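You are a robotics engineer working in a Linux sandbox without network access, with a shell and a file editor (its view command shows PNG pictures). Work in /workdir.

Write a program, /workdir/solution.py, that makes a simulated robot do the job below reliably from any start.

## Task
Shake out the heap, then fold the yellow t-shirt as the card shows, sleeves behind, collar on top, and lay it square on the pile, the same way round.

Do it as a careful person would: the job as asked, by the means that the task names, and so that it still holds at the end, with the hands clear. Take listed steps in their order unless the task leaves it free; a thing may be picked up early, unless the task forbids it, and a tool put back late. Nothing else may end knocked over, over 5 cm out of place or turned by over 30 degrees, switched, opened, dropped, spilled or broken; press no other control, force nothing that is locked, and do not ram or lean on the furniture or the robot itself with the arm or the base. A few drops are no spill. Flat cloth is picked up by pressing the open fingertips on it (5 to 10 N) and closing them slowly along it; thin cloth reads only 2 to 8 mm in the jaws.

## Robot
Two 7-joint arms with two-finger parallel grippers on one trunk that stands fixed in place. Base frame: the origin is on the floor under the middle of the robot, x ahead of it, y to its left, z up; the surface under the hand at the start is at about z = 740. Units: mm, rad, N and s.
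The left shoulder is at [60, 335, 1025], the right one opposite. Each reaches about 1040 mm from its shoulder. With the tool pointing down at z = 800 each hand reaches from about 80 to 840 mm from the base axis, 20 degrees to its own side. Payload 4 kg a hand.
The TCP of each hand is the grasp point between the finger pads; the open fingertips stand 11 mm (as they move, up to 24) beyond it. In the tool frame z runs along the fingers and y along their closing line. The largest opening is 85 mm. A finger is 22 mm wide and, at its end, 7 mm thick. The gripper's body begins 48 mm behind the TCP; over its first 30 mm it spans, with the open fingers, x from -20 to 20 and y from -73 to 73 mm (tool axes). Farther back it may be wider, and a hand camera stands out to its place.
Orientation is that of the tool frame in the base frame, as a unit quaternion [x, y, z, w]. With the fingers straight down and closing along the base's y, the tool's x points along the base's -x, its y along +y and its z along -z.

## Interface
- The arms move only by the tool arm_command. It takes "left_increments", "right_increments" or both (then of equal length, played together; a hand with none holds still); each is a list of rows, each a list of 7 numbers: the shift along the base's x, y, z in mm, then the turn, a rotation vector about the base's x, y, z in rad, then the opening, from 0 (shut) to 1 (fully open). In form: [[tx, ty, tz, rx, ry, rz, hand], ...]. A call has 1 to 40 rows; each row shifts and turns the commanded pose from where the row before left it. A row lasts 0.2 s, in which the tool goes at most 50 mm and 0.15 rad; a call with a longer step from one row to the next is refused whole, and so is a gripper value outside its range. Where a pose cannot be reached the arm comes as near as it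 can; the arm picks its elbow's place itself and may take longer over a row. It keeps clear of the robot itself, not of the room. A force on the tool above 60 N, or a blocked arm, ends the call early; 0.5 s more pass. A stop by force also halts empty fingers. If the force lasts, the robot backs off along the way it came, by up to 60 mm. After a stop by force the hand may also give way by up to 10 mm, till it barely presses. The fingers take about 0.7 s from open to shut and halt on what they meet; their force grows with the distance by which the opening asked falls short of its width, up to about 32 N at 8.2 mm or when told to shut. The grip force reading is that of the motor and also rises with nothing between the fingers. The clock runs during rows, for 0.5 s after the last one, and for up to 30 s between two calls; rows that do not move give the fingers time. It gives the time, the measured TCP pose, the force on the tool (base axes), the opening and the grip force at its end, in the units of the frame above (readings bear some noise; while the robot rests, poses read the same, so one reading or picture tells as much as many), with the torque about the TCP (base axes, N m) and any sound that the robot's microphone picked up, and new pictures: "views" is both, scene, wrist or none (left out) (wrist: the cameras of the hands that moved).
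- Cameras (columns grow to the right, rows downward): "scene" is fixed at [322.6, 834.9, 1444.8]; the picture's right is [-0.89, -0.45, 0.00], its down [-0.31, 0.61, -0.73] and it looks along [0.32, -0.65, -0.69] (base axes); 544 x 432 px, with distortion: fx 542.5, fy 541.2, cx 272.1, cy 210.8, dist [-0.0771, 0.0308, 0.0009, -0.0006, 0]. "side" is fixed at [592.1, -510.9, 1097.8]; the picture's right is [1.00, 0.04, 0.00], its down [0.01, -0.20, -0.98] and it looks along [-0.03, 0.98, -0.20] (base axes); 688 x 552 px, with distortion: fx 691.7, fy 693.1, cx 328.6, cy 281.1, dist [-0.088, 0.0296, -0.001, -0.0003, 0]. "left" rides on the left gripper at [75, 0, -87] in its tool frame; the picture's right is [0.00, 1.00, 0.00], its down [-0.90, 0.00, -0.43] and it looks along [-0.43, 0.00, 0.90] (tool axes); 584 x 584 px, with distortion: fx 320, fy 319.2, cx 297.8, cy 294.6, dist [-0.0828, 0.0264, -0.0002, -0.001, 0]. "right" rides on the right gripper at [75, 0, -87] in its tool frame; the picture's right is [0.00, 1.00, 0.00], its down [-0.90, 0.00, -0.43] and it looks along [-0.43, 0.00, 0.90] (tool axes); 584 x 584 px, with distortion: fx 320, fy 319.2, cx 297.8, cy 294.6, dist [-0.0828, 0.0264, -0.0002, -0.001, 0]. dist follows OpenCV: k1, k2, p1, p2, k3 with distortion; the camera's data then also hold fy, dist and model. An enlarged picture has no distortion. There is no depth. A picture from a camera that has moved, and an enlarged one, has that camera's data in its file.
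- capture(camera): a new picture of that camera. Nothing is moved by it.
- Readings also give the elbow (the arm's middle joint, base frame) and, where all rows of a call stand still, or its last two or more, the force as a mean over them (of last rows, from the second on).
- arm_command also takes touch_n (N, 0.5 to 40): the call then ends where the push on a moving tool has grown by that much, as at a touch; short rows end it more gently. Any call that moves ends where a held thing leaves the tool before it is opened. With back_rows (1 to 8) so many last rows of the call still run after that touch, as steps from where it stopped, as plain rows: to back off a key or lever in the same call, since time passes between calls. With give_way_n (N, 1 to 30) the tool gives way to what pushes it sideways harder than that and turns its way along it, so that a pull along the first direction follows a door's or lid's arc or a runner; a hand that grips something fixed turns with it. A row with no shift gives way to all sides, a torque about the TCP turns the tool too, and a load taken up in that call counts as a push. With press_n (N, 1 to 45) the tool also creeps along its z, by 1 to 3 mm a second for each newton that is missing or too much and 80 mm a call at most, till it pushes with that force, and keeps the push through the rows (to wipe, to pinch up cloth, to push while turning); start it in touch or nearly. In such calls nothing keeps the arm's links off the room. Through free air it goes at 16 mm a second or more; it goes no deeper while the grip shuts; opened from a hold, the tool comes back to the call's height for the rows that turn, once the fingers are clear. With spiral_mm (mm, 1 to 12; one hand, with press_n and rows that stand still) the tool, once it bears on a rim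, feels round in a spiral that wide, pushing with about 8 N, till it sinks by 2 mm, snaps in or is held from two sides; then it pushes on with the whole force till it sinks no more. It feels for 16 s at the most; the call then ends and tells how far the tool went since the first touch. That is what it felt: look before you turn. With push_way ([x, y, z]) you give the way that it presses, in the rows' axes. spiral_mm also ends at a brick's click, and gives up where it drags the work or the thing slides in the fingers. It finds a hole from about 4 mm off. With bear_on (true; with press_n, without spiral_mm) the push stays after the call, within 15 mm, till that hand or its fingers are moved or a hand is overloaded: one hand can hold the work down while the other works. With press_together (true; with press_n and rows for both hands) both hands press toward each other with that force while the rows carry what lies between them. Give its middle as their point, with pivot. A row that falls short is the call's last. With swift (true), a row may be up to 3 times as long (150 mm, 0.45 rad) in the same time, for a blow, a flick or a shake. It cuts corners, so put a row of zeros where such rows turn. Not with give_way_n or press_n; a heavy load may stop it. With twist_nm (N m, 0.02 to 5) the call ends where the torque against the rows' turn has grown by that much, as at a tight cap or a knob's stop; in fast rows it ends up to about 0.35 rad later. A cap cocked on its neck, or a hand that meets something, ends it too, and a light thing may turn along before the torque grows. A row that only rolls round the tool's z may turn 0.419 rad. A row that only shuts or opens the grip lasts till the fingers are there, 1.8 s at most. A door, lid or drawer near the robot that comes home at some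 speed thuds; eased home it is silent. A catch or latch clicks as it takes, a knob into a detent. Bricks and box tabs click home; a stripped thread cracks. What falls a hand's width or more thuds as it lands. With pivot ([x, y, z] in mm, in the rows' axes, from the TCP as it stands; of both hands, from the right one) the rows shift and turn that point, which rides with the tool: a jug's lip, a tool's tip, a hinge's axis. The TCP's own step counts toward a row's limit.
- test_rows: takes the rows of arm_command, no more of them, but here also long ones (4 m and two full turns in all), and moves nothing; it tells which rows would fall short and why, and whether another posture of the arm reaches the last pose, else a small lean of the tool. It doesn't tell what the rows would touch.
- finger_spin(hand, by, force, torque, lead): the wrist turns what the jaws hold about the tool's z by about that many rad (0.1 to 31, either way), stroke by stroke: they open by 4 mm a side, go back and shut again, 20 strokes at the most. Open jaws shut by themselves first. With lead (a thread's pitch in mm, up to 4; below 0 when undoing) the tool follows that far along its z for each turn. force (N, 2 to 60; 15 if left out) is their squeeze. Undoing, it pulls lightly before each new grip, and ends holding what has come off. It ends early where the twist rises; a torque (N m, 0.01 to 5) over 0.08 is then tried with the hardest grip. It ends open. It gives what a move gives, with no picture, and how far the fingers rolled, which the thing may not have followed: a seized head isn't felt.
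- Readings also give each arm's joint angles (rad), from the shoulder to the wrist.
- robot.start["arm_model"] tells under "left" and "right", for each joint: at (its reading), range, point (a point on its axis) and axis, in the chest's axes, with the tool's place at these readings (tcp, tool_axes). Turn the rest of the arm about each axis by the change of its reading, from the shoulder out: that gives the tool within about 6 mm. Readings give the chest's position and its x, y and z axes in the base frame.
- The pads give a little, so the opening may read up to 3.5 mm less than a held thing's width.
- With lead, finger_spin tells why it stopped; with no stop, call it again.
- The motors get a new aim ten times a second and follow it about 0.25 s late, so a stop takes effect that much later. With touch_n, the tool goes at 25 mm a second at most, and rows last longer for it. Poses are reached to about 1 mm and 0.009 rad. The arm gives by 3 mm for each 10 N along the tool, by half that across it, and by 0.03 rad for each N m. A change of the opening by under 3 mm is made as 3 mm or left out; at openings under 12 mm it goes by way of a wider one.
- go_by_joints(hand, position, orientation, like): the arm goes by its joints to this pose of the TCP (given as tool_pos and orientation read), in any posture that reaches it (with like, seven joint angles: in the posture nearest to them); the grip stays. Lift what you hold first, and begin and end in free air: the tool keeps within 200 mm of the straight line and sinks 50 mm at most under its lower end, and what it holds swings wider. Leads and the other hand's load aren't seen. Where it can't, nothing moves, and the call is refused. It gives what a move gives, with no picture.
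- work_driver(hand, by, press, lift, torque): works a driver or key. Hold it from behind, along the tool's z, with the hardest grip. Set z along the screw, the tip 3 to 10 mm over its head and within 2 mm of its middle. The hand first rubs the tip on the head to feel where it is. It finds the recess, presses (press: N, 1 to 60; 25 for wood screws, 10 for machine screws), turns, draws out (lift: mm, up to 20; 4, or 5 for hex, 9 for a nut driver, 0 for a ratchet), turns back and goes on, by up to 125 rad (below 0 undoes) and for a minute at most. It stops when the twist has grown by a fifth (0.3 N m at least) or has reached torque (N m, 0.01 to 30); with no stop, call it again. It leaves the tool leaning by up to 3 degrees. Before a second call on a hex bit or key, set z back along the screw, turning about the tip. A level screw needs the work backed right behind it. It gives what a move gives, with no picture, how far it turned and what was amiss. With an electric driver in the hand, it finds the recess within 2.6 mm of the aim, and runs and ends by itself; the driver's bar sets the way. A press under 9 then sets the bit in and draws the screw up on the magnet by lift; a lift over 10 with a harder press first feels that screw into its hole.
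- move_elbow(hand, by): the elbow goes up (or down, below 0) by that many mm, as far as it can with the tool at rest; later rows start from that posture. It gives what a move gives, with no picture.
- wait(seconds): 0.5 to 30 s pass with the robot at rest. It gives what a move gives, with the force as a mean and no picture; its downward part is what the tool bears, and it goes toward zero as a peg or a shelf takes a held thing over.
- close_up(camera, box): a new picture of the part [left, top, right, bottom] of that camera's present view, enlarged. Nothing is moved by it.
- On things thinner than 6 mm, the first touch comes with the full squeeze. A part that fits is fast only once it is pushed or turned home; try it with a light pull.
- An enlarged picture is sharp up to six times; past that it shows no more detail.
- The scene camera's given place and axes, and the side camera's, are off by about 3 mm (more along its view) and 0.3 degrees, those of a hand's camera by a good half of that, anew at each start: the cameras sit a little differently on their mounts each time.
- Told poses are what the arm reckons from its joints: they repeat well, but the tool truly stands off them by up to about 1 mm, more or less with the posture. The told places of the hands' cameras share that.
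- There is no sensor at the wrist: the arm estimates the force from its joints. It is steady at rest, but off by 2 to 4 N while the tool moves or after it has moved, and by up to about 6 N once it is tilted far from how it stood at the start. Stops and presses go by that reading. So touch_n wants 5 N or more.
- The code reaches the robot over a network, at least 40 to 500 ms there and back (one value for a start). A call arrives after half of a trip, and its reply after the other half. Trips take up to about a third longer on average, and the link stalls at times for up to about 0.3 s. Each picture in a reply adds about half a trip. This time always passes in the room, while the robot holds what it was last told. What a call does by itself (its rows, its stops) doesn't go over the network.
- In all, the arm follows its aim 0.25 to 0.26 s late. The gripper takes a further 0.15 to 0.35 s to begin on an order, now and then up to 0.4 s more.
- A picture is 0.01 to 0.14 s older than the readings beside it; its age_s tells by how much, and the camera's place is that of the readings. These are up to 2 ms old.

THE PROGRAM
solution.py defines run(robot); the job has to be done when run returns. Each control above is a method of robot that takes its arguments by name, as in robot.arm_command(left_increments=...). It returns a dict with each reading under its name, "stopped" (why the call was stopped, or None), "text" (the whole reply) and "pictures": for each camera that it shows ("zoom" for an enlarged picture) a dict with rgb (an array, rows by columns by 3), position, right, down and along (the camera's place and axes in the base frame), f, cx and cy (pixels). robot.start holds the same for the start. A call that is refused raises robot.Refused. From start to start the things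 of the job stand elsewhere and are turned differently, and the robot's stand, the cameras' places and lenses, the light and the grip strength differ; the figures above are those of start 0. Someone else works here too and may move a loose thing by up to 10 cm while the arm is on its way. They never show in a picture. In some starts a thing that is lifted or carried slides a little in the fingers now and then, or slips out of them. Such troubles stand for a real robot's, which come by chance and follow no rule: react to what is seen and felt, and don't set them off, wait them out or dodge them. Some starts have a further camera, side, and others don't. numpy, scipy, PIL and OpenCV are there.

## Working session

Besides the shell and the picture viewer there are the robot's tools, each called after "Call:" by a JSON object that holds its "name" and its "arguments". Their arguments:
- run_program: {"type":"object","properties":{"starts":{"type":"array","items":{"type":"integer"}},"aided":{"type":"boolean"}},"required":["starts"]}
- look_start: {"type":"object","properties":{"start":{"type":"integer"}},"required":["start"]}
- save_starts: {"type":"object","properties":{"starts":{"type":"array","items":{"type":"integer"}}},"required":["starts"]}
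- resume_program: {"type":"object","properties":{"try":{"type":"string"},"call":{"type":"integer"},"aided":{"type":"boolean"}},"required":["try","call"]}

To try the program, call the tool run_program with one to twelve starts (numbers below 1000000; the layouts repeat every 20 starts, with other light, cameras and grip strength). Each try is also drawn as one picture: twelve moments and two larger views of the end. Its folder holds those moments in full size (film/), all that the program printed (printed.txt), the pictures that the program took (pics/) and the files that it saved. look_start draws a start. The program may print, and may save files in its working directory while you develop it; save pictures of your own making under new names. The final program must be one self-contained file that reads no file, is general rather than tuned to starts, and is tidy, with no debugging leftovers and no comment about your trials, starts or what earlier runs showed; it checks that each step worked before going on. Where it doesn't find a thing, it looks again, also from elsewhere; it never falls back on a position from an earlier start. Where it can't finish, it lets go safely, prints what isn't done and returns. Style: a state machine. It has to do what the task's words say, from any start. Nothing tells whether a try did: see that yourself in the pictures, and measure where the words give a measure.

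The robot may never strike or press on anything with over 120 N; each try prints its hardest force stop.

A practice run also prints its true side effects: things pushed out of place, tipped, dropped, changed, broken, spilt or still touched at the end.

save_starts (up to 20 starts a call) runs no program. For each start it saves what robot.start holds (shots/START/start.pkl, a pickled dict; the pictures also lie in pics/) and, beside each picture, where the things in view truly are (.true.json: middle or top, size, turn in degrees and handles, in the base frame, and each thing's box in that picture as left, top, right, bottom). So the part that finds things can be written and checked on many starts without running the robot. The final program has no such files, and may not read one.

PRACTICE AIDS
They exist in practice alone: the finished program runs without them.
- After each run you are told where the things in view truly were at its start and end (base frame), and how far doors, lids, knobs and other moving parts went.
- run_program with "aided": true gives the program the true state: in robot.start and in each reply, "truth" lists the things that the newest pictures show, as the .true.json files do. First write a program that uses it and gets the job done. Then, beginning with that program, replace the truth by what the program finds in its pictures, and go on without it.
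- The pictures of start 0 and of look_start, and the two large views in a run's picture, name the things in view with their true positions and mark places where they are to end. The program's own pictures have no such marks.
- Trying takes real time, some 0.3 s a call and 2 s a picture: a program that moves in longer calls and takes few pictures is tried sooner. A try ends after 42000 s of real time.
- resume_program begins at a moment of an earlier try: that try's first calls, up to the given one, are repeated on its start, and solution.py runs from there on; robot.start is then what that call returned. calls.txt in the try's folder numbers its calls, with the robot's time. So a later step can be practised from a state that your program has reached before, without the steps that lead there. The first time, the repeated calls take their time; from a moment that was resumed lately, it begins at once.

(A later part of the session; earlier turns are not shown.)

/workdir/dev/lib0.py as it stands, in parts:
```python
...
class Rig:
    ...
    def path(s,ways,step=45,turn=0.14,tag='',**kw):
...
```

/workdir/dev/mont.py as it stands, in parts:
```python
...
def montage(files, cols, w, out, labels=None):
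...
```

View /workdir/out/a.png

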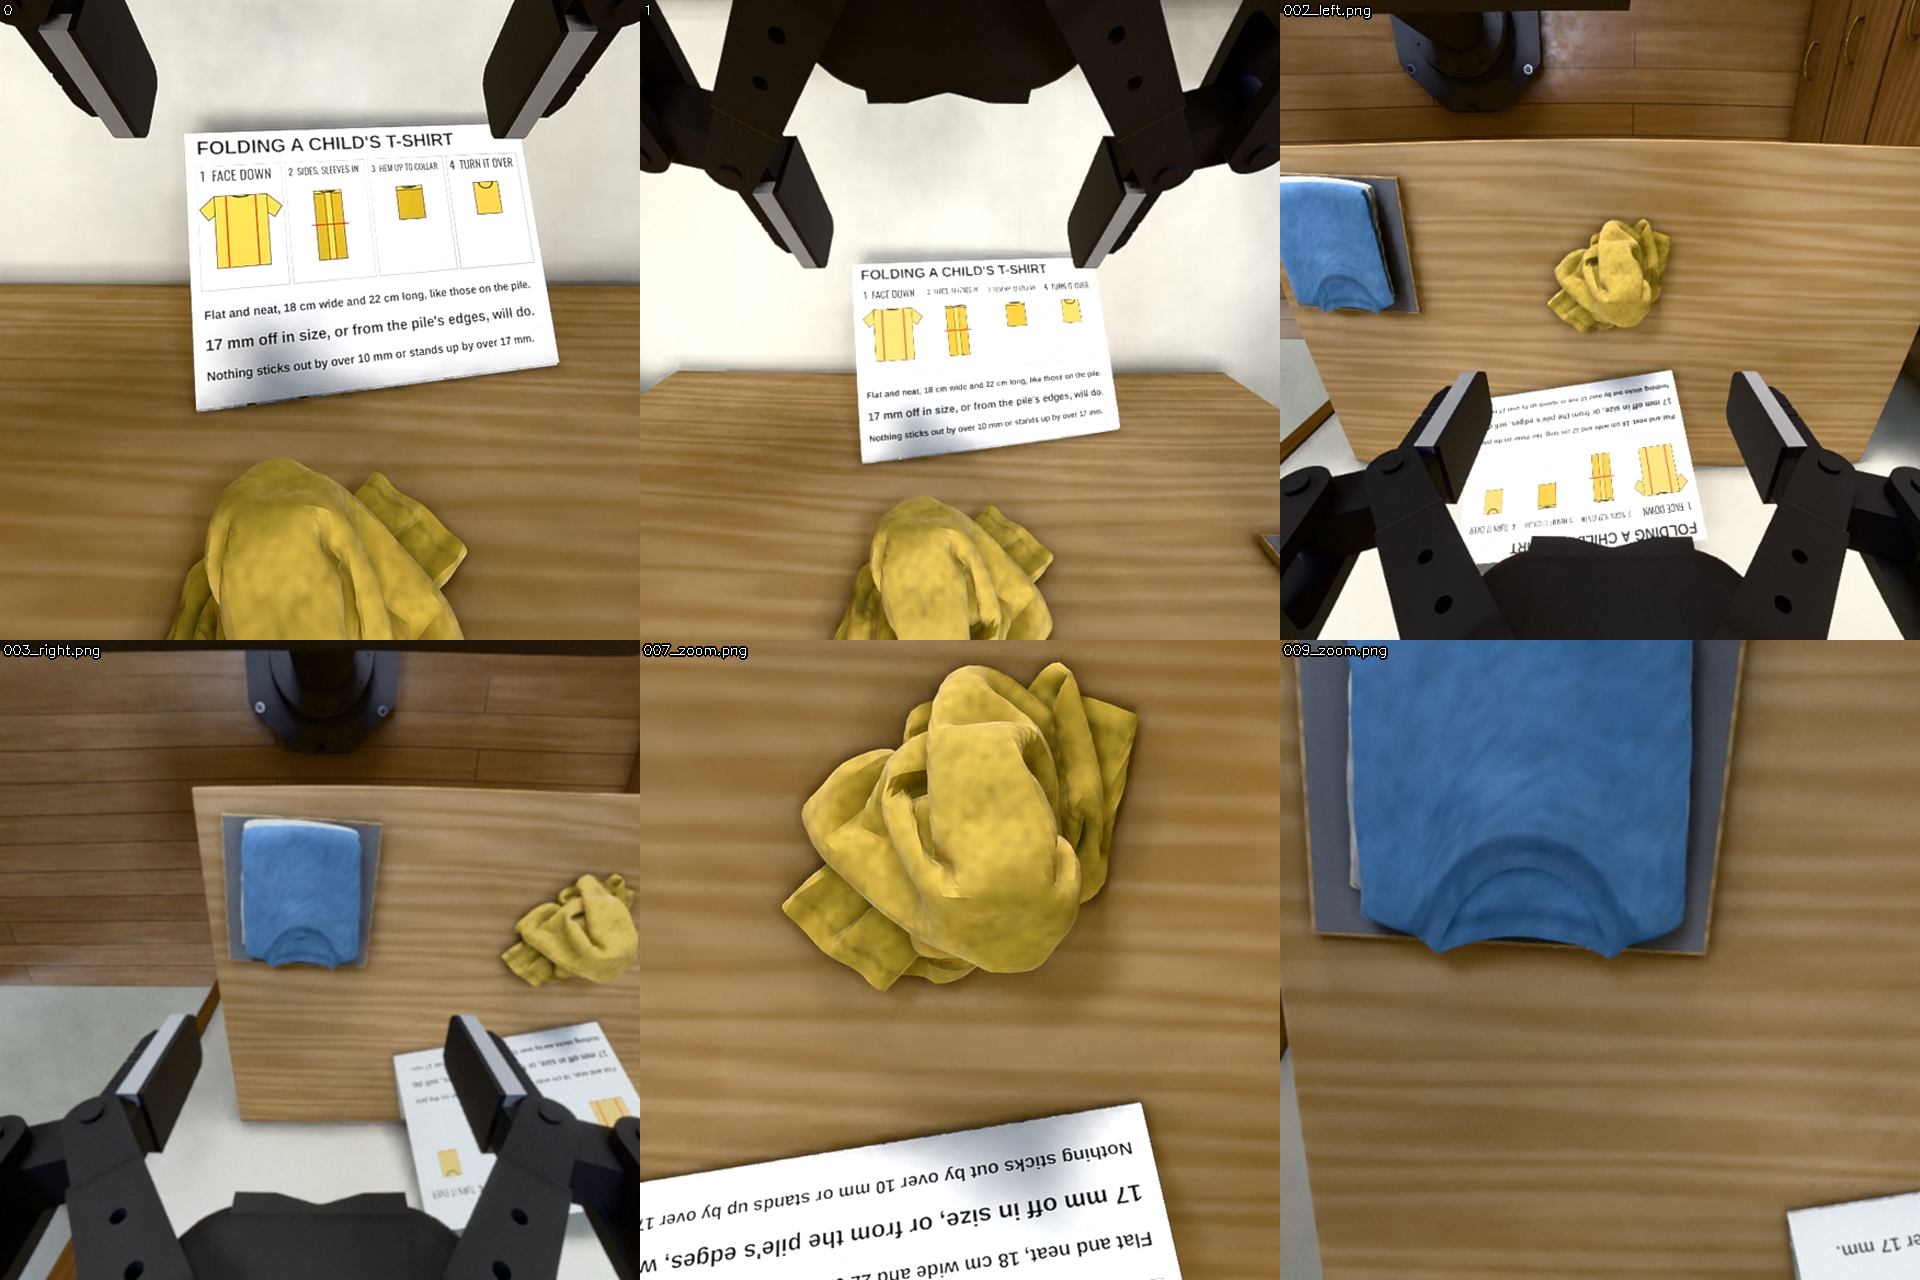

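```bash
cd /workdir; cat > dev/cam.py <<'E'
import numpy as np, cv2, json
def load(path):
    d=json.load(open(path.replace('.png','.json')))
    d={k:(np.array(v,float) if isinstance(v,list) else v) for k,v in d.items()}
    d['rgb']=cv2.imread(path)[:,:,::-1].copy()
    return d
def project(c,P):
    P=np.asarray(P,float)-c['position']
    z=P@c['along']; x=P@c['right']/z; y=P@c['down']/z
    if c.get('dist') is not None:
        k1,k2,p1,p2,k3=c['dist']; r2=np.minimum(x*x+y*y,3.0); k=1+k1*r2+k2*r2*r2
        x,y=x*k+2*p1*x*y+p2*(r2+2*x*x),y*k+p1*(r2+2*y*y)+2*p2*x*y
    u=c['f']*x+c['cx']; v=c.get('fy',c['f'])*y+c['cy']
    return np.stack([np.where(z>0,u,-1e4),v],-1)
def ray(c,uv):
    uv=np.asarray(uv,float).reshape(-1,1,2)
    K=np.array([[c['f'],0,c['cx']],[0,c.get('fy',c['f']),c['cy']],[0,0,1]])
    n=cv2.undistortPoints(uv,K,np.array(c.get('dist',np.zeros(5)),float)).reshape(-1,2)
    return n[:,:1]*c['right']+n[:,1:]*c['down']+c['along']
def onplane(c,uv,z=740):
    d=ray(c,uv); return c['position']+d*((z-c['position'][2])/d[:,2:])
def ortho(c,x0=250,x1=1050,y0=-250,y1=1100,res=1.0,z=740,grid=True):
    xs=np.arange(x1,x0,-res); ys=np.arange(y1,y0,-res)
    X,Y=np.meshgrid(xs,ys,indexing='ij')
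    uv=project(c,np.stack([X,Y,np.full_like(X,z)],-1)).astype(np.float32)
    im=cv2.remap(c['rgb'][:,:,::-1].copy(),uv[...,0],uv[...,1],cv2.INTER_LINEAR)
    if grid:
        for x in range(int(np.ceil(x0/100))*100,x1,100):
            r=int((x1-x)/res); cv2.line(im,(0,r),(14,r),(255,0,0),1); cv2.putText(im,str(x),(0,r-2),0,0.4,(255,255,0),1)
            for y in range(int(np.ceil(y0/100))*100,y1,100): cv2.drawMarker(im,(int((y1-y)/res),r),(255,0,0),cv2.MARKER_CROSS,6)
        for y in range(int(np.ceil(y0/100))*100,y1,100):
            cv2.putText(im,str(y),(int((y1-y)/res)-10,im.shape[0]-4),0,0.4,(255,255,0),1)
    return im
E
python3 - <<'E'
import sys; sys.path.insert(0,'dev')
from cam import *; from mont import montage
P='runs/002_start0/pics/'
ims=[ortho(load(P+'002_left.png'),res=1.5),ortho(load(P+'003_right.png'),res=1.5)]
montage(ims,2,900,'out/a.png')
ims=[ortho(load(f'shots/{s}/pics/000_scene.png'),res=3) for s in range(20)]
montage(ims,4,450,'out/b.png')
E
```

```text
(no output)
```

View /workdir/out/a.png

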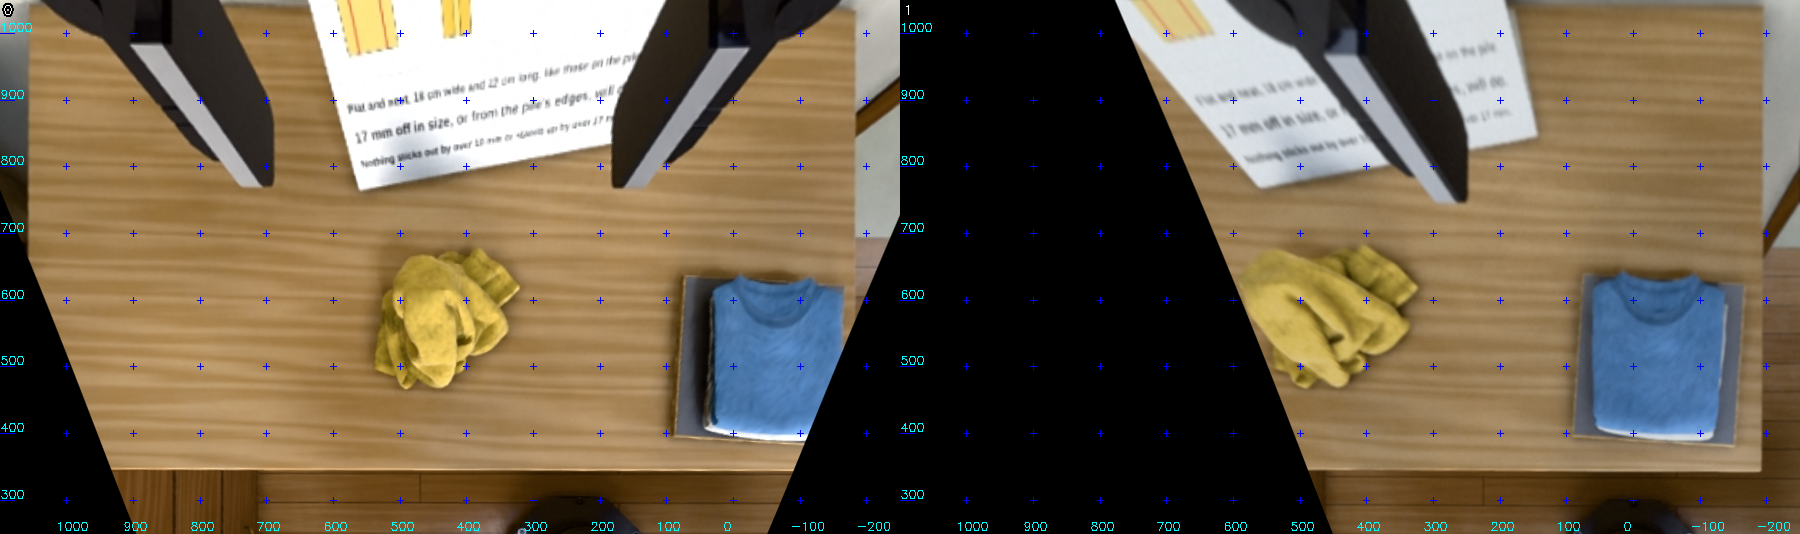

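View /workdir/out/b.png

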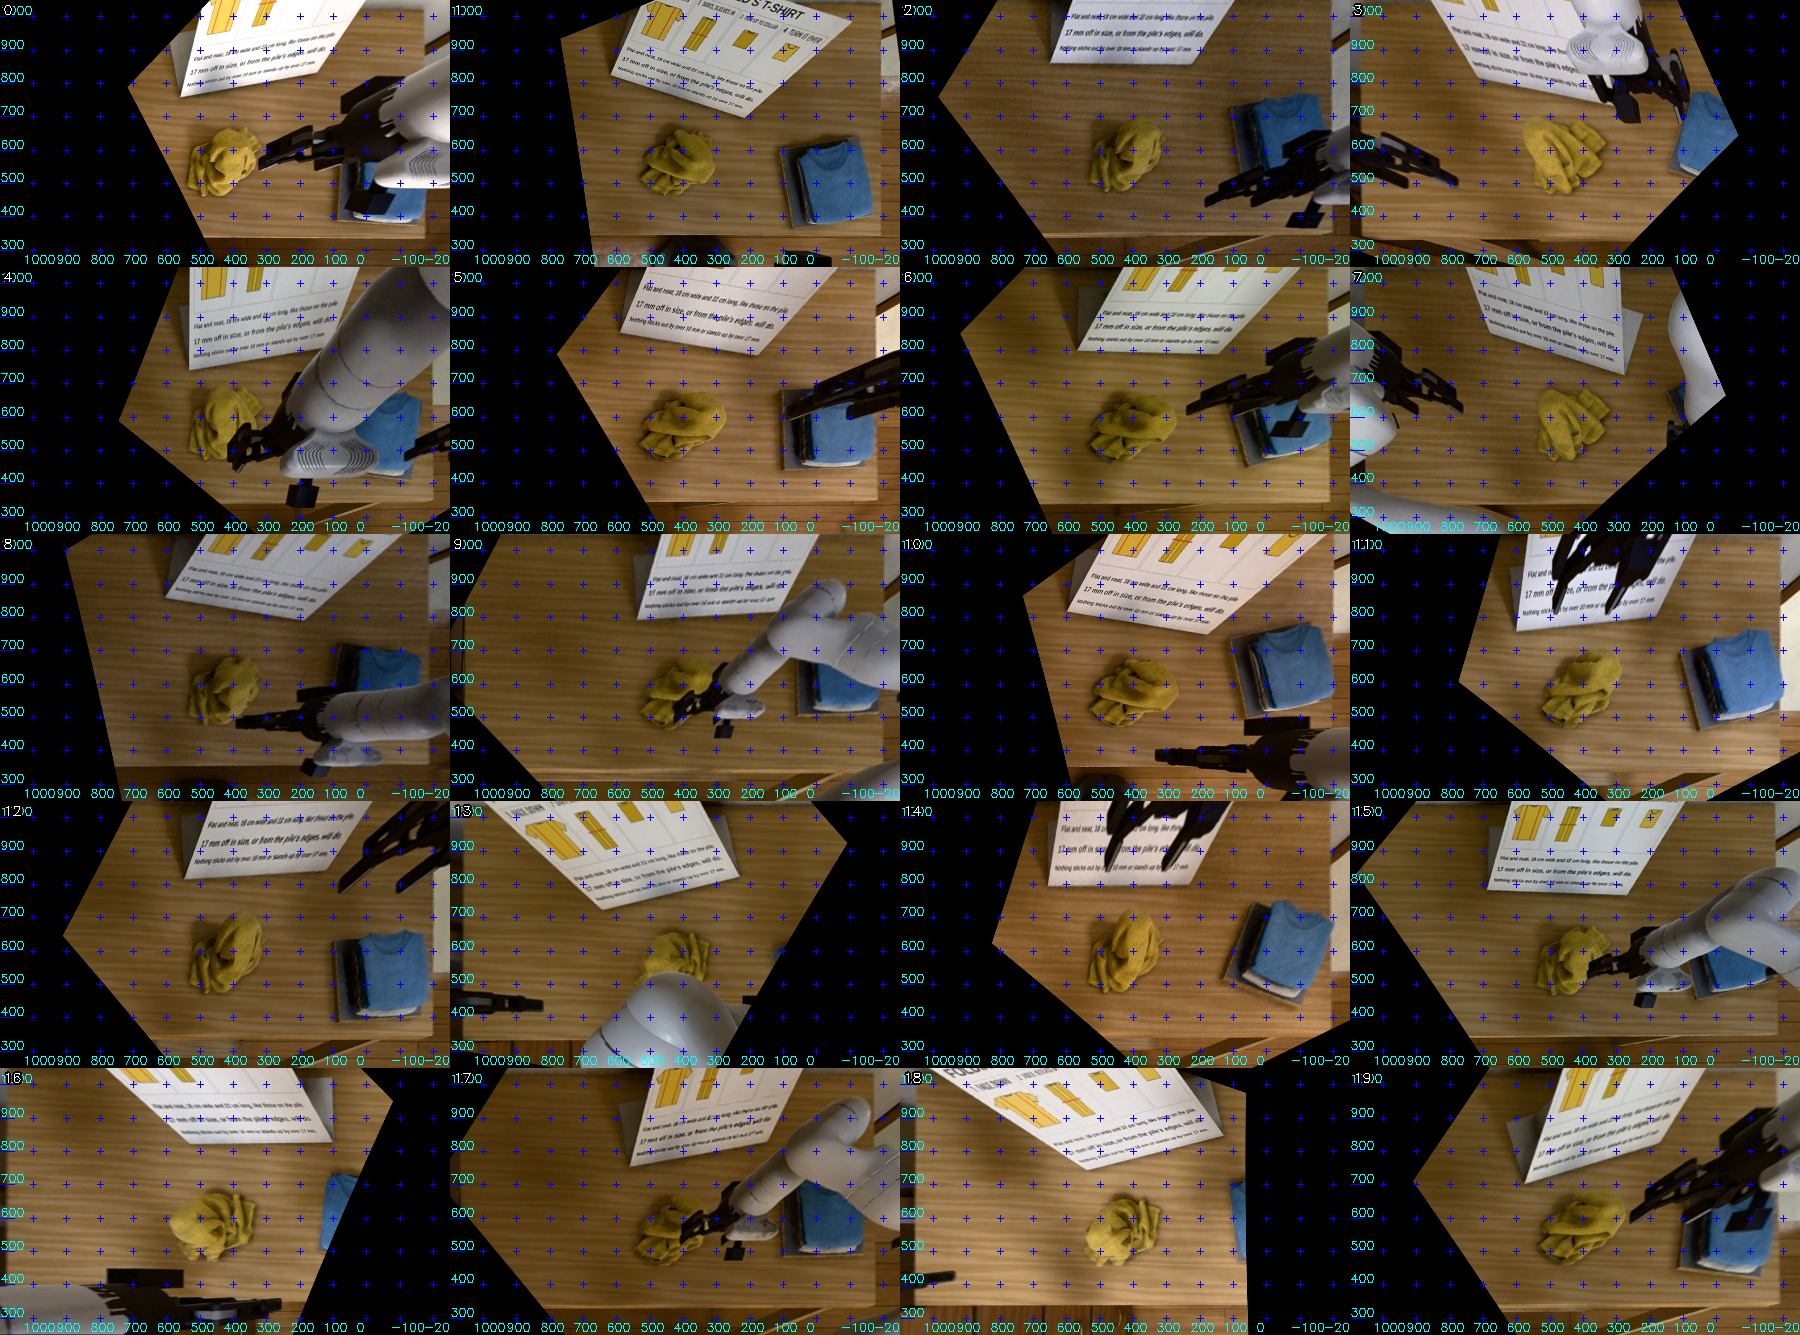

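```bash
cd /workdir; python3 - <<'E'
import sys; sys.path.insert(0,'dev')
from cam import *; from mont import montage
P='runs/002_start0/pics/'
ims=[]
pts={'h1':[490,434,741],'h2':[562,443,741],'s1':[618,341,741],'s2':[514,516,741],'neck':[653,417,745]}
for f,box in [(P+'007_zoom.png',None),(P+'000_side.png',(250,280,430,440)),(P+'000_scene.png',(170,260,340,430)),('shots/7/pics/000_scene.png',(220,230,380,390)),('shots/16/pics/000_left.png',(80,150,280,350)),('shots/18/pics/000_scene.png',(200,190,350,320))]:
    c=load(f); im=c['rgb'][:,:,::-1].copy()
    if box is None: box=(80,0,500,360)
    k=640/(box[2]-box[0])
    im=cv2.resize(im[box[1]:box[3],box[0]:box[2]],None,fx=k,fy=k,interpolation=cv2.INTER_CUBIC)
    for n,p in pts.items():
        if '16' in f or '18' in f: p=[1132-p[0],860-p[1],p[2]]
        u=(project(c,p)-box[:2])*k
        cv2.circle(im,tuple(int(a) for a in u),4,(0,0,255),-1); cv2.putText(im,n,tuple(int(a) for a in u),0,0.6,(255,0,0),2)
    ims.append(im)
montage(ims,3,640,'out/a.png')
E
```

```text
(no output)
```

View /workdir/out/a.png

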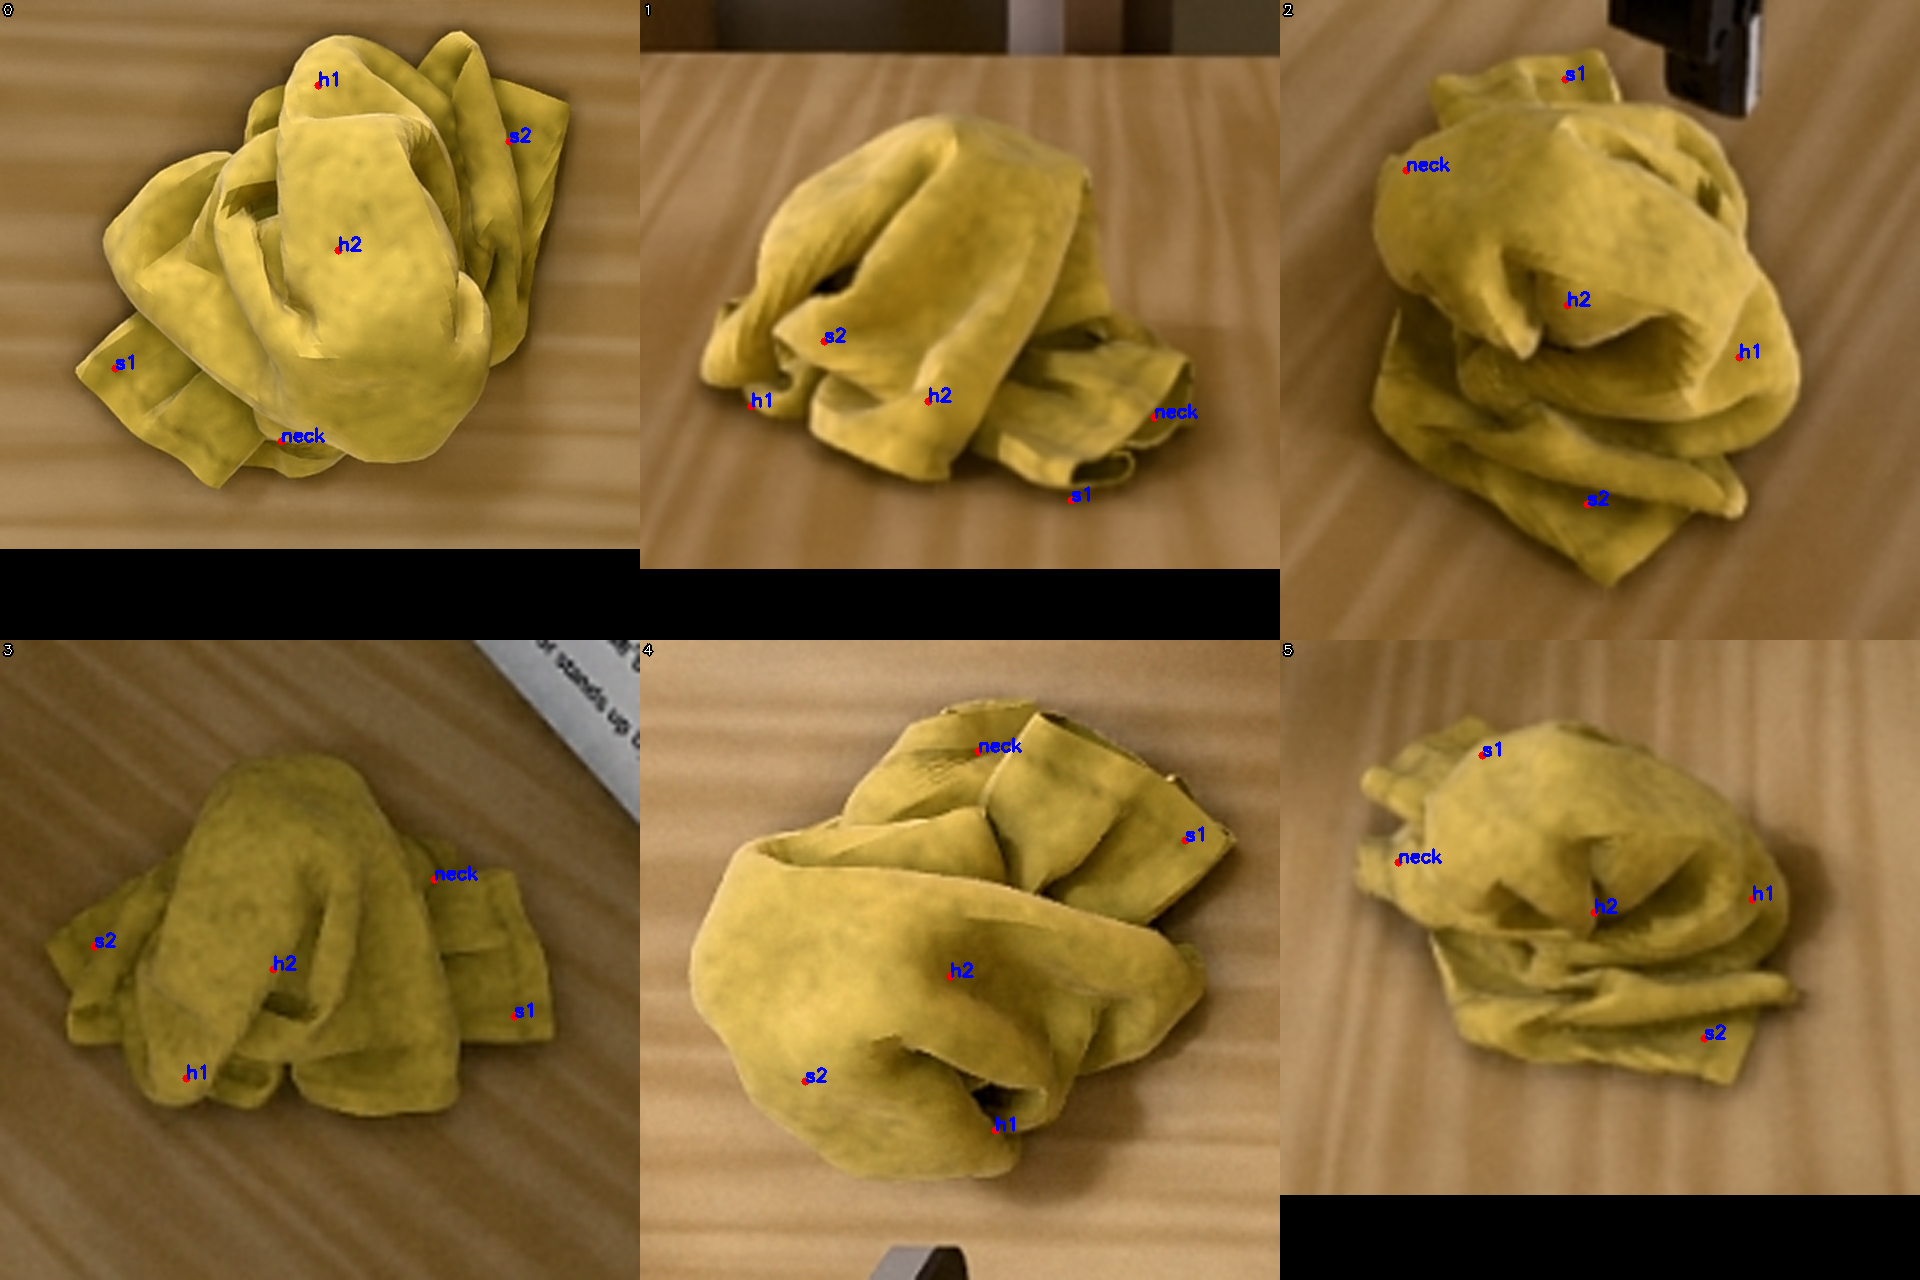

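```bash
cd /workdir; python3 - <<'E'
import sys; sys.path.insert(0,'dev')
from cam import *
c=load('runs/002_start0/pics/013_zoom.png')
im=c['rgb'][:,:,::-1]
k=584/640
q=584-np.array([[184,133],[520,124],[560,364],[196,411]],float)*k
d=ray(c,q); B=onplane(c,q[2:],741); print(B,np.linalg.norm(B[0]-B[1]))
e=(B[0]-B[1])/np.linalg.norm(B[0]-B[1]); t=((B[1]-c['position'])@e)/(d[0]@e); T=c['position']+t*d[0]; print(T,np.linalg.norm(T-B[1]))
Hh=np.linalg.norm(T-B[1]); s=4
M=cv2.getPerspectiveTransform(q.astype(np.float32),np.float32([[0,0],[420*s,0],[420*s,297*s],[0,297*s]]))
o=cv2.warpPerspective(im,M,(420*s,170*s),flags=cv2.INTER_CUBIC)
cv2.imwrite('out/a.png',o)
E
```

```text
[[845.67940394 149.02702294 741.        ]
 [769.24836808 563.92340598 741.        ]] 421.87760298975746
[ 913.20219042  590.44217116 1005.69899545] 302.47562888355327
```

View /workdir/out/a.png

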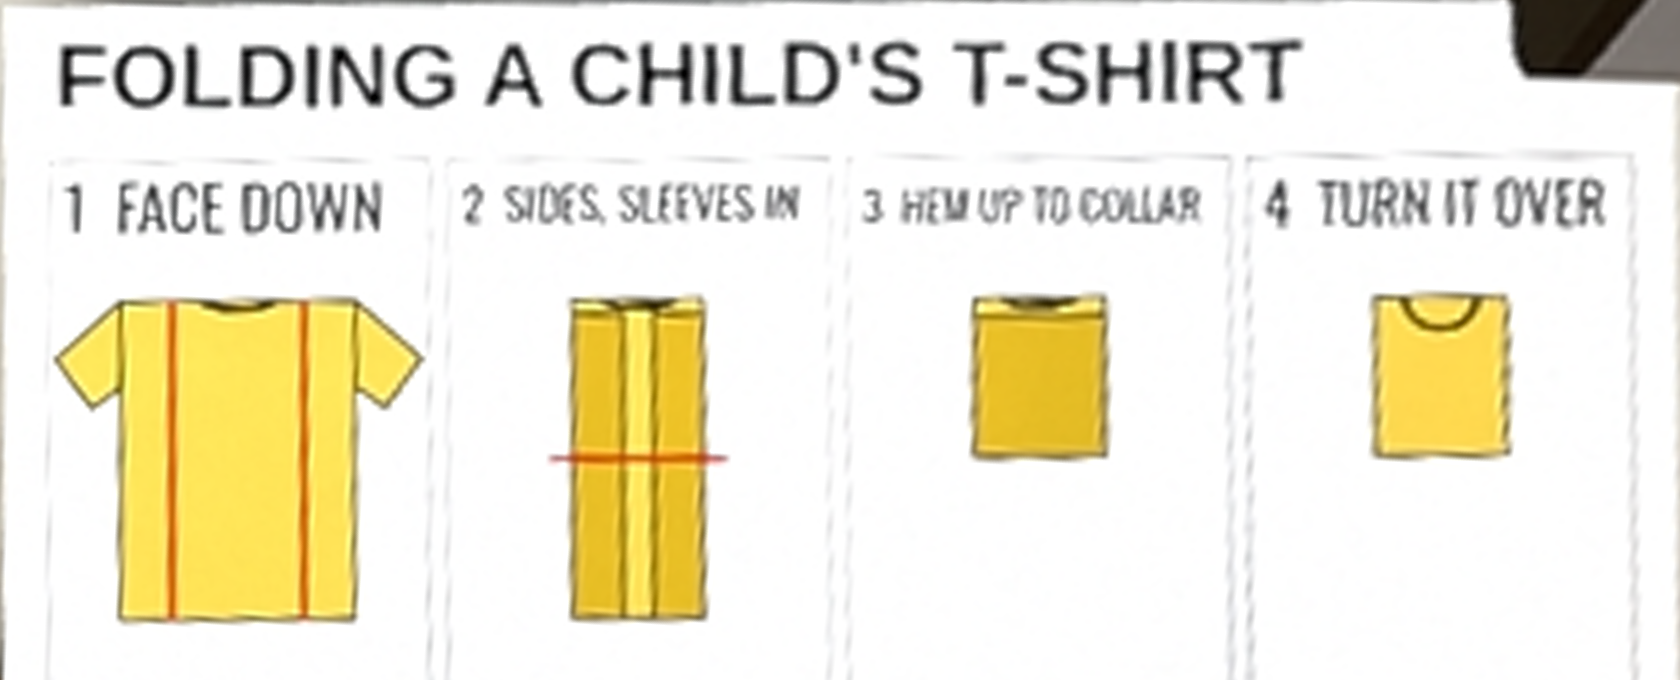

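```bash
cd /workdir; cat > dev/lib1.py <<'E'
import time, math, pickle
import numpy as np, cv2
from scipy.spatial.transform import Rotation as Rot
H=('left','right')
TABLE=740.0
SH={'left':np.array([60,333,1025.]),'right':np.array([60,-333,1025.])}
def ori(az,tilt=0.0,roll=0.0):
    return Rot.from_euler('ZYX',[az,-tilt,180],degrees=True)*Rot.from_euler('z',-roll,degrees=True)
def tip(w): return 11+math.sqrt(57.1**2-(w/2-5.4)**2)-43.4
def bearing(h,p): return math.degrees(math.atan2(p[1]-SH[h][1],p[0]-SH[h][0]))
def need_tilt(h,p,az,reach=712):
    for t in range(0,91,1):
        w=np.array(p)-309.5*ori(az,t).apply([0,0,1])
        if np.linalg.norm(w-SH[h])<=reach: return t
    return None
def low(w,tilt): return tip(w)*math.cos(math.radians(tilt))+9*abs(math.sin(math.radians(tilt)))
class Rig:
    def __init__(s,robot):
        s.r=robot; s.last=robot.start; s.t0=time.time(); s.truth=robot.start.get('truth'); s.k=0
        s.grip={h:(1.0 if s.last[h+'_grip_width']>80 else 0.0 if s.last[h+'_grip_width']<12 else s.last[h+'_grip_width']/85) for h in H}
        s.ang={h:np.array([180.,0.,0.]) for h in H}
        s.sync()
    def sync(s):
        s.p={h:np.array(s.last[h+'_tool_pos'],float) for h in H}
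        s.q={h:Rot.from_quat(s.last[h+'_orientation']) for h in H}
    def log(s,tag=''):
        l=s.last
        print(f"[{tag}] t={l['time_s']:.1f} real={time.time()-s.t0:.0f}", ('STOP '+str(l['stopped'])) if l['stopped'] else '', *[f"{h[0]}:{l[h+'_tool_pos']} F{l[h+'_wrist_force']} w{l[h+'_grip_width']} g{l[h+'_grip_force']}" for h in H],flush=True)
        known=('time_s','left_','right_','chest','left joints','right joints')
        for ln in l['text'].split('\n'):
            if ln and not ln.startswith(known): print('     >',ln[:300])
    def cmd(s,rows,tag='',**kw):
        n=len(next(iter(rows.values())))
        for i in range(0,n,40):
            s.last=s.r.arm_command(**{h+'_increments':[[float(x) for x in r] for r in v[i:i+40]] for h,v in rows.items()},**kw)
            if s.last['stopped']: break
        for h,v in rows.items(): s.grip[h]=v[-1][6]
        s.sync(); s.log(tag)
        return s.last
    def path(s,ways,step=45,turn=0.13,tag='',**kw):
        # ways: list of dict hand->(pos,(az,tilt[,roll]),grip)
        hands=sorted({h for w in ways for h in w if h in H})
        rows={h:[] for h in hands}
        p={h:s.p[h].copy() for h in hands}; q={h:s.q[h] for h in hands}; g=dict(s.grip); a=dict(s.ang)
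        for w in ways:
            d={};n=w.get('n',1)
            for h in hands:
                t=w.get(h,(None,None,None)); t=tuple(t)+(None,)*(3-len(t))
                tp=p[h] if t[0] is None else np.array(t[0],float); ta=a[h] if t[1] is None else np.array((list(t[1])+[0])[:3],float); tg=g[h] if t[2] is None else t[2]
                d[h]=(tp,ta,tg)
                da=np.radians(ta-a[h])
                n=max(n,math.ceil(np.linalg.norm(tp-p[h])/w.get('step',step)),math.ceil(math.hypot(abs(da[0])+abs(da[2]),da[1])/w.get('turn',turn)))
            for h in hands:
                tp,ta,tg=d[h]
                for i in range(n):
                    f=(i+1)/n; nq=ori(*(a[h]+(ta-a[h])*f)); rv=(nq*q[h].inv()).as_rotvec()
                    lim=0.44 if kw.get('swift') else 0.149
                    if np.linalg.norm(rv)>lim: rv*=lim/np.linalg.norm(rv)
                    q[h]=Rot.from_rotvec(rv)*q[h]
                    rows[h].append([*((tp-p[h])/n),*rv,(g[h]+(tg-g[h])*f) if w.get('ramp') else tg])
                p[h]=tp;a[h]=ta;g[h]=tg
        s.ang=a
        return s.cmd(rows,tag,**kw)
    def go(s,tag='',left=None,right=None,**kw):
        w={}
        if left is not None: w['left']=left
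        if right is not None: w['right']=right
        return s.path([w],tag=tag,**kw)
    def note(s):
        t=s.shirt()
        if t: print('     truth',{k:v for k,v in t.items() if k not in('name','box')},flush=True)
    def shot(s,cam):
        r=s.r.capture(camera=cam); s.truth=r.get('truth'); return r['pictures'][cam]
    def zoom(s,cam,box):
        r=s.r.close_up(camera=cam,box=[int(b) for b in box]); return r['pictures']['zoom']
    def shirt(s):
        for t in (s.truth or []):
            if 'yellow' in t['name']: return t
STARTS={0:454.9,1:352.3,2:295.1,3:332.7,4:303.8,5:436.0,6:484.3,7:458.9,8:453.7,9:348.3,10:394.9,11:500.0,12:388.0,13:420.6,14:479.6,15:442.7,16:511.4,17:375.8,18:482.7,19:363.0}
def which(robot):
    return min(STARTS,key=lambda k:abs(STARTS[k]-robot.start['left_tool_pos'][0]))
E
cat > dev/p2.py <<'E'
VAR={0:dict(m='press1',w=50,lay='near',shake=0),
     1:dict(m='press6',w=50,lay='near',shake=1),
     2:dict(m='pos',w=50,lay='far',shake=1),
     5:dict(m='pos',w=70,lay='far',shake=0),
     12:dict(m='press6',w=70,lay='near',shake=2),
     6:dict(m='pos1',w=40,lay='near',shake=2)}
def pinch(R,pts,v):
    w=v['w']; ang={h:pts[h][1] for h in pts}
    z={h:TABLE+low(w,ang[h][1]) for h in pts}
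    at=lambda h,dz:[pts[h][0][0],pts[h][0][1],z[h]+dz]
    R.path([{h:(at(h,130),ang[h],w/85) for h in pts}],tag='above')
    for h in pts: R.shot(h)
    if v['m'].startswith('press'):
        R.path([{h:(at(h,30),) for h in pts},{**{h:(at(h,5),) for h in pts},'step':13}],tag='near')
        still=[[0,0,0,0,0,0,w/85]]*4
        R.cmd({h:still for h in pts},'press',press_n=7,push_way=[0,0,-1])
        if v['m']=='press1': rows=[[0,0,0,0,0,0,0]]*2
        else: rows=[[0.1*(-1)**i,0,0,0,0,0,w/85*max(0,1-(i+1)/6)] for i in range(8)]
        R.cmd({h:rows for h in pts},'close',press_n=7,push_way=[0,0,-1])
    else:
        R.path([{h:(at(h,30),) for h in pts},{**{h:(at(h,4),) for h in pts},'step':13},{**{h:(at(h,-1.5),) for h in pts},'step':3}],tag='near')
        if v['m']=='pos':
            ws=[w*max(0,1-i/6) for i in range(9)]
            R.cmd({h:[[0.1*(-1)**i,0,low(ws[max(i,0)],ang[h][1])-low(ws[max(i-1,0)],ang[h][1]),0,0,0,ws[i+1]/85] for i in range(8)] for h in pts},'close')
        else:
            R.cmd({h:[[0.3,0,0,0,0,0,0],[-.3,0,0,0,0,0,0],[0,0,.5,0,0,0,0],[0,0,.5,0,0,0,0],[0,0,.5,0,0,0,0]] for h in pts},'close')
    for h in pts: R.shot(h)
def run(robot):
    R=Rig(robot); k=which(robot); v=VAR[k]; print(k,v)
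    R.go('look',left=([480,430,1200],(10,8)),right=([450,0,1150],(40,15)))
    R.shot('left');R.note();R.shot('right'); R.zoom('left',[200,90,400,290])
    t=R.shirt(); s=sorted(t['own_corners'][2:],key=lambda p:p[1])
    pr=np.array(s[0]); pl=np.array(s[1])
    az=bearing('right',pr)-5; tr=need_tilt('right',pr+[0,0,20],az)
    azl=-60
    print(pr,pl,az,tr)
    pinch(R,{'left':(pl,(azl+ (0),0)),'right':(pr,(az,tr))},v)
    R.path([{'left':(R.p['left']+[0,0,60],),'right':(R.p['right']+[0,0,60],),'step':25},
            {'left':([520,520,1000],(-30,15)),'right':([540,230,1000],(45,30))},
            {'left':([520,560,1230],(-10,25)),'right':([520,160,1230],(40,35))}],tag='lift')
    R.shot('scene');R.note();R.shot('side');R.shot('left');R.shot('right')
    R.go('stretch',left=([520,590,1230],),right=([520,130,1230],),step=10)
    if v['shake']==1:
        rows=[[0,0,-60,0,0,0,0],[0,0,0,0,0,0,0],[0,0,60,0,0,0,0],[0,0,0,0,0,0,0]]*2
        R.cmd({h:rows for h in H},'shake',swift=True)
    if v['shake']==2:
        rows=[[-80,0,0,0,0,0,0],[0,0,0,0,0,0,0],[80,0,0,0,0,0,0],[0,0,0,0,0,0,0]]*2
        R.cmd({h:rows for h in H},'shake',swift=True)
    R.shot('scene');R.note();R.shot('side');R.shot('left');R.shot('right')
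    yl,yr=640,180
    both=lambda x,z,al=None,ar=None:{'left':([x,yl,z],al),'right':([x,yr,z],ar)}
    if v['lay']=='near':
        R.path([both(720,1180,(0,25),(40,45)),both(700,1080,(0,15),(40,35)),both(390,790,(0,0),(40,0)),both(375,772)],tag='lay',step=40)
    else:
        R.path([both(300,1200,(0,5),(40,15)),both(290,900,(0,0),(40,5)),both(400,810,(0,0),(40,5)),both(700,790,(0,10),(40,28)),both(710,772)],tag='lay',step=45)
    R.shot('scene');R.note()
    R.path([{h:(R.p[h]+[0,0,3],None,.5) for h in H},{**{h:(R.p[h]+[0,0,10],) for h in H},'n':3},{h:(R.p[h]+[0,0,120],None,1) for h in H}],tag='release')
    R.go('look',left=([480,400,1220],(10,8)),right=([400,-80,1100],(40,15)))
    R.shot('left');R.note();R.zoom('left',[110,0,480,370]);R.shot('scene');R.shot('side')
E
cat dev/lib1.py dev/p2.py > solution.py; python3 - <<'E'
exec(open('/workdir/solution.py').read())
for p,a in [([618,341,760],45),([720,180,1180],40),([700,180,1080],40),([520,130,1230],40),([700,180,790],40),([300,180,1200],40)]: print(p,need_tilt('right',p,a))
for p,a in [([720,640,1180],0),([700,640,1080],0),([520,590,1230],-10),([700,640,790],0)]: print(p,need_tilt('left',p,a))
print(ori(180).as_quat(), ori(0,30).apply(np.eye(3)), ori(0,0,20).apply([1,0,0]))
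E
```

```text
[618, 341, 760] 32
[720, 180, 1180] 47
[700, 180, 1080] 36
[520, 130, 1230] 26
[700, 180, 790] 21
[300, 180, 1200] 9
[720, 640, 1180] 34
[700, 640, 1080] 19
[520, 590, 1230] 8
[700, 640, 790] 1
[6.12323400e-17 1.00000000e+00 6.12323400e-17 3.74939946e-33] [[ 8.66025404e-01  0.00000000e+00  5.00000000e-01]
 [-6.12323400e-17 -1.00000000e+00  1.06057524e-16]
 [ 5.00000000e-01 -1.22464680e-16 -8.66025404e-01]] [ 9.39692621e-01  3.42020143e-01 -4.18853874e-17]
```

```bash
cd /workdir; python3 - <<'E'
s=open('dev/p2.py').read()
s=s.replace("(pl,(azl+ (0),0))","(pl,(20,0,95))").replace("(-30,15)","(20,15,80)").replace("(-10,25)","(20,20,70)")
s=s.replace("both(720,1180,(0,25),(40,45)),both(700,1080,(0,15),(40,35)),both(390,790,(0,0),(40,0))","both(720,1180,(20,33,70),(40,48)),both(700,1080,(20,20,70),(40,38)),both(390,790,(20,0,70),(40,0))")
s=s.replace("both(300,1200,(0,5),(40,15)),both(290,900,(0,0),(40,5)),both(400,810,(0,0),(40,5)),both(700,790,(0,10),(40,28))","both(300,1200,(20,8,70),(40,15)),both(290,900,(20,0,70),(40,5)),both(400,810,(20,0,70),(40,5)),both(690,790,(20,10,70),(40,28))").replace("both(710,772)","both(700,772)")
open('dev/p2.py','w').write(s)
E
cat dev/lib1.py dev/p2.py > solution.py
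cat > dev/fake.py <<'E'
# dry-run harness: kinematic stand-in for the robot, to catch coding errors before a slow run
import pickle, json, sys, numpy as np, copy
from scipy.spatial.transform import Rotation as Rot
class Refused(Exception): pass
class Fake:
    Refused=Refused
    def __init__(s,k):
        s.start=pickle.load(open(f'/workdir/shots/{k}/start.pkl','rb'))
        s.start['truth']=json.load(open(f'/workdir/shots/{k}/pics/000_right.true.json'))['things']+json.load(open(f'/workdir/shots/{k}/pics/000_left.true.json'))['things']
        s.st=copy.copy(s.start); s.st['text']=''
    def arm_command(s,**kw):
        st=copy.copy(s.st); n=0; k=3 if kw.get('swift') else 1
        for h in('left','right'):
            rows=kw.get(h+'_increments')
            if rows is None: continue
            assert 1<=len(rows)<=40; assert n in(0,len(rows)); n=len(rows)
            p=np.array(st[h+'_tool_pos']);q=Rot.from_quat(st[h+'_orientation']); sh=np.array([60,333 if h=='left' else -333,1025]); worst=0
            for r in rows:
                assert np.linalg.norm(r[:3])<=50*k and np.linalg.norm(r[3:6])<=.15*k and 0<=r[6]<=1,r
                p=p+r[:3];q=Rot.from_rotvec(r[3:6])*q
                worst=max(worst,np.linalg.norm(p-309.5*q.apply([0,0,1])-sh))
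            if worst>726: print('   !! reach',h,round(worst))
            st[h+'_tool_pos']=[round(float(x),1) for x in p];st[h+'_orientation']=list(q.as_quat());st[h+'_grip_width']=max(3,85*rows[-1][6])
        st['time_s']+=.2*n+.5; s.st=st; return st
    def capture(s,camera): return s.st
    def close_up(s,camera,box): return {'pictures':{'zoom':s.st['pictures'][camera]}}
    def wait(s,seconds): return s.st
if __name__=='__main__':
    g={}; exec(open('/workdir/solution.py').read(),g)
    for k in sys.argv[1:]: g['run'](Fake(int(k)))
E
python3 dev/fake.py 0 1 2 5 12 6 | grep -v truth | cut -c1-130 | grep -E '!!|^\[look|^[0-9]'
```

```text
0 {'m': 'press1', 'w': 50, 'lay': 'near', 'shake': 0}
[look] t=5.1 real=0  l:[480.0, 430.0, 1200.0] F[0.0, 0.0, 0.0] w85.0 g0.0 r:[450.0, 0.0, 1150.0] F[0.0, 0.0, 0.0] w85.0 g0.0
[look] t=26.0 real=0  l:[480.0, 400.0, 1220.0] F[0.0, 0.0, 0.0] w85.0 g0.0 r:[400.0, -80.0, 1100.0] F[0.0, 0.0, 0.0] w85.0 g0.0
1 {'m': 'press6', 'w': 50, 'lay': 'near', 'shake': 1}
[look] t=5.1 real=0  l:[480.0, 430.0, 1200.0] F[0.0, 0.0, 0.0] w85.0 g0.0 r:[450.0, 0.0, 1150.0] F[0.0, 0.0, 0.0] w85.0 g0.1
[look] t=29.3 real=0  l:[480.0, 400.0, 1220.0] F[0.0, 0.0, 0.0] w85.0 g0.0 r:[400.0, -80.0, 1100.0] F[0.0, 0.0, 0.0] w85.0 g0.1
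2 {'m': 'pos', 'w': 50, 'lay': 'far', 'shake': 1}
[look] t=5.1 real=0  l:[480.0, 430.0, 1200.0] F[0.0, 0.0, 0.0] w85.0 g0.2 r:[450.0, 0.0, 1150.0] F[0.0, 0.0, 0.0] w85.0 g0.0
[look] t=29.2 real=0  l:[480.0, 400.0, 1220.0] F[0.0, 0.0, 0.0] w85.0 g0.2 r:[400.0, -80.0, 1100.0] F[0.0, 0.0, 0.0] w85.0 g0.0
5 {'m': 'pos', 'w': 70, 'lay': 'far', 'shake': 0}
[look] t=5.1 real=0  l:[480.0, 430.0, 1200.0] F[0.0, 0.0, 0.0] w85.0 g0.0 r:[450.0, -0.0, 1150.0] F[0.0, 0.0, 0.0] w85.0 g0.1
[look] t=27.1 real=0  l:[480.0, 400.0, 1220.0] F[0.0, 0.0, 0.0] w85.0 g0.0 r:[400.0, -80.0, 1100.0] F[0.0, 0.0, 0.0] w85.0 g0.1
12 {'m': 'press6', 'w': 70, 'lay': 'near', 'shake': 2}
[look] t=5.1 real=0  l:[480.0, 430.0, 1200.0] F[0.0, 0.0, 0.0] w85.0 g0.0 r:[450.0, -0.0, 1150.0] F[0.0, 0.0, 0.0] w85.0 g0.1
[look] t=29.3 real=0  l:[480.0, 400.0, 1220.0] F[0.0, 0.0, 0.0] w85.0 g0.0 r:[400.0, -80.0, 1100.0] F[0.0, 0.0, 0.0] w85.0 g0.1
6 {'m': 'pos1', 'w': 40, 'lay': 'near', 'shake': 2}
[look] t=5.1 real=0  l:[480.0, 430.0, 1200.0] F[0.0, 0.0, 0.0] w85.0 g0.0 r:[450.0, 0.0, 1150.0] F[0.0, 0.0, 0.0] w85.0 g0.1
[look] t=27.8 real=0  l:[480.0, 400.0, 1220.0] F[0.0, 0.0, 0.0] w85.0 g0.0 r:[400.0, -80.0, 1100.0] F[0.0, 0.0, 0.0] w85.0 g0.1
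```

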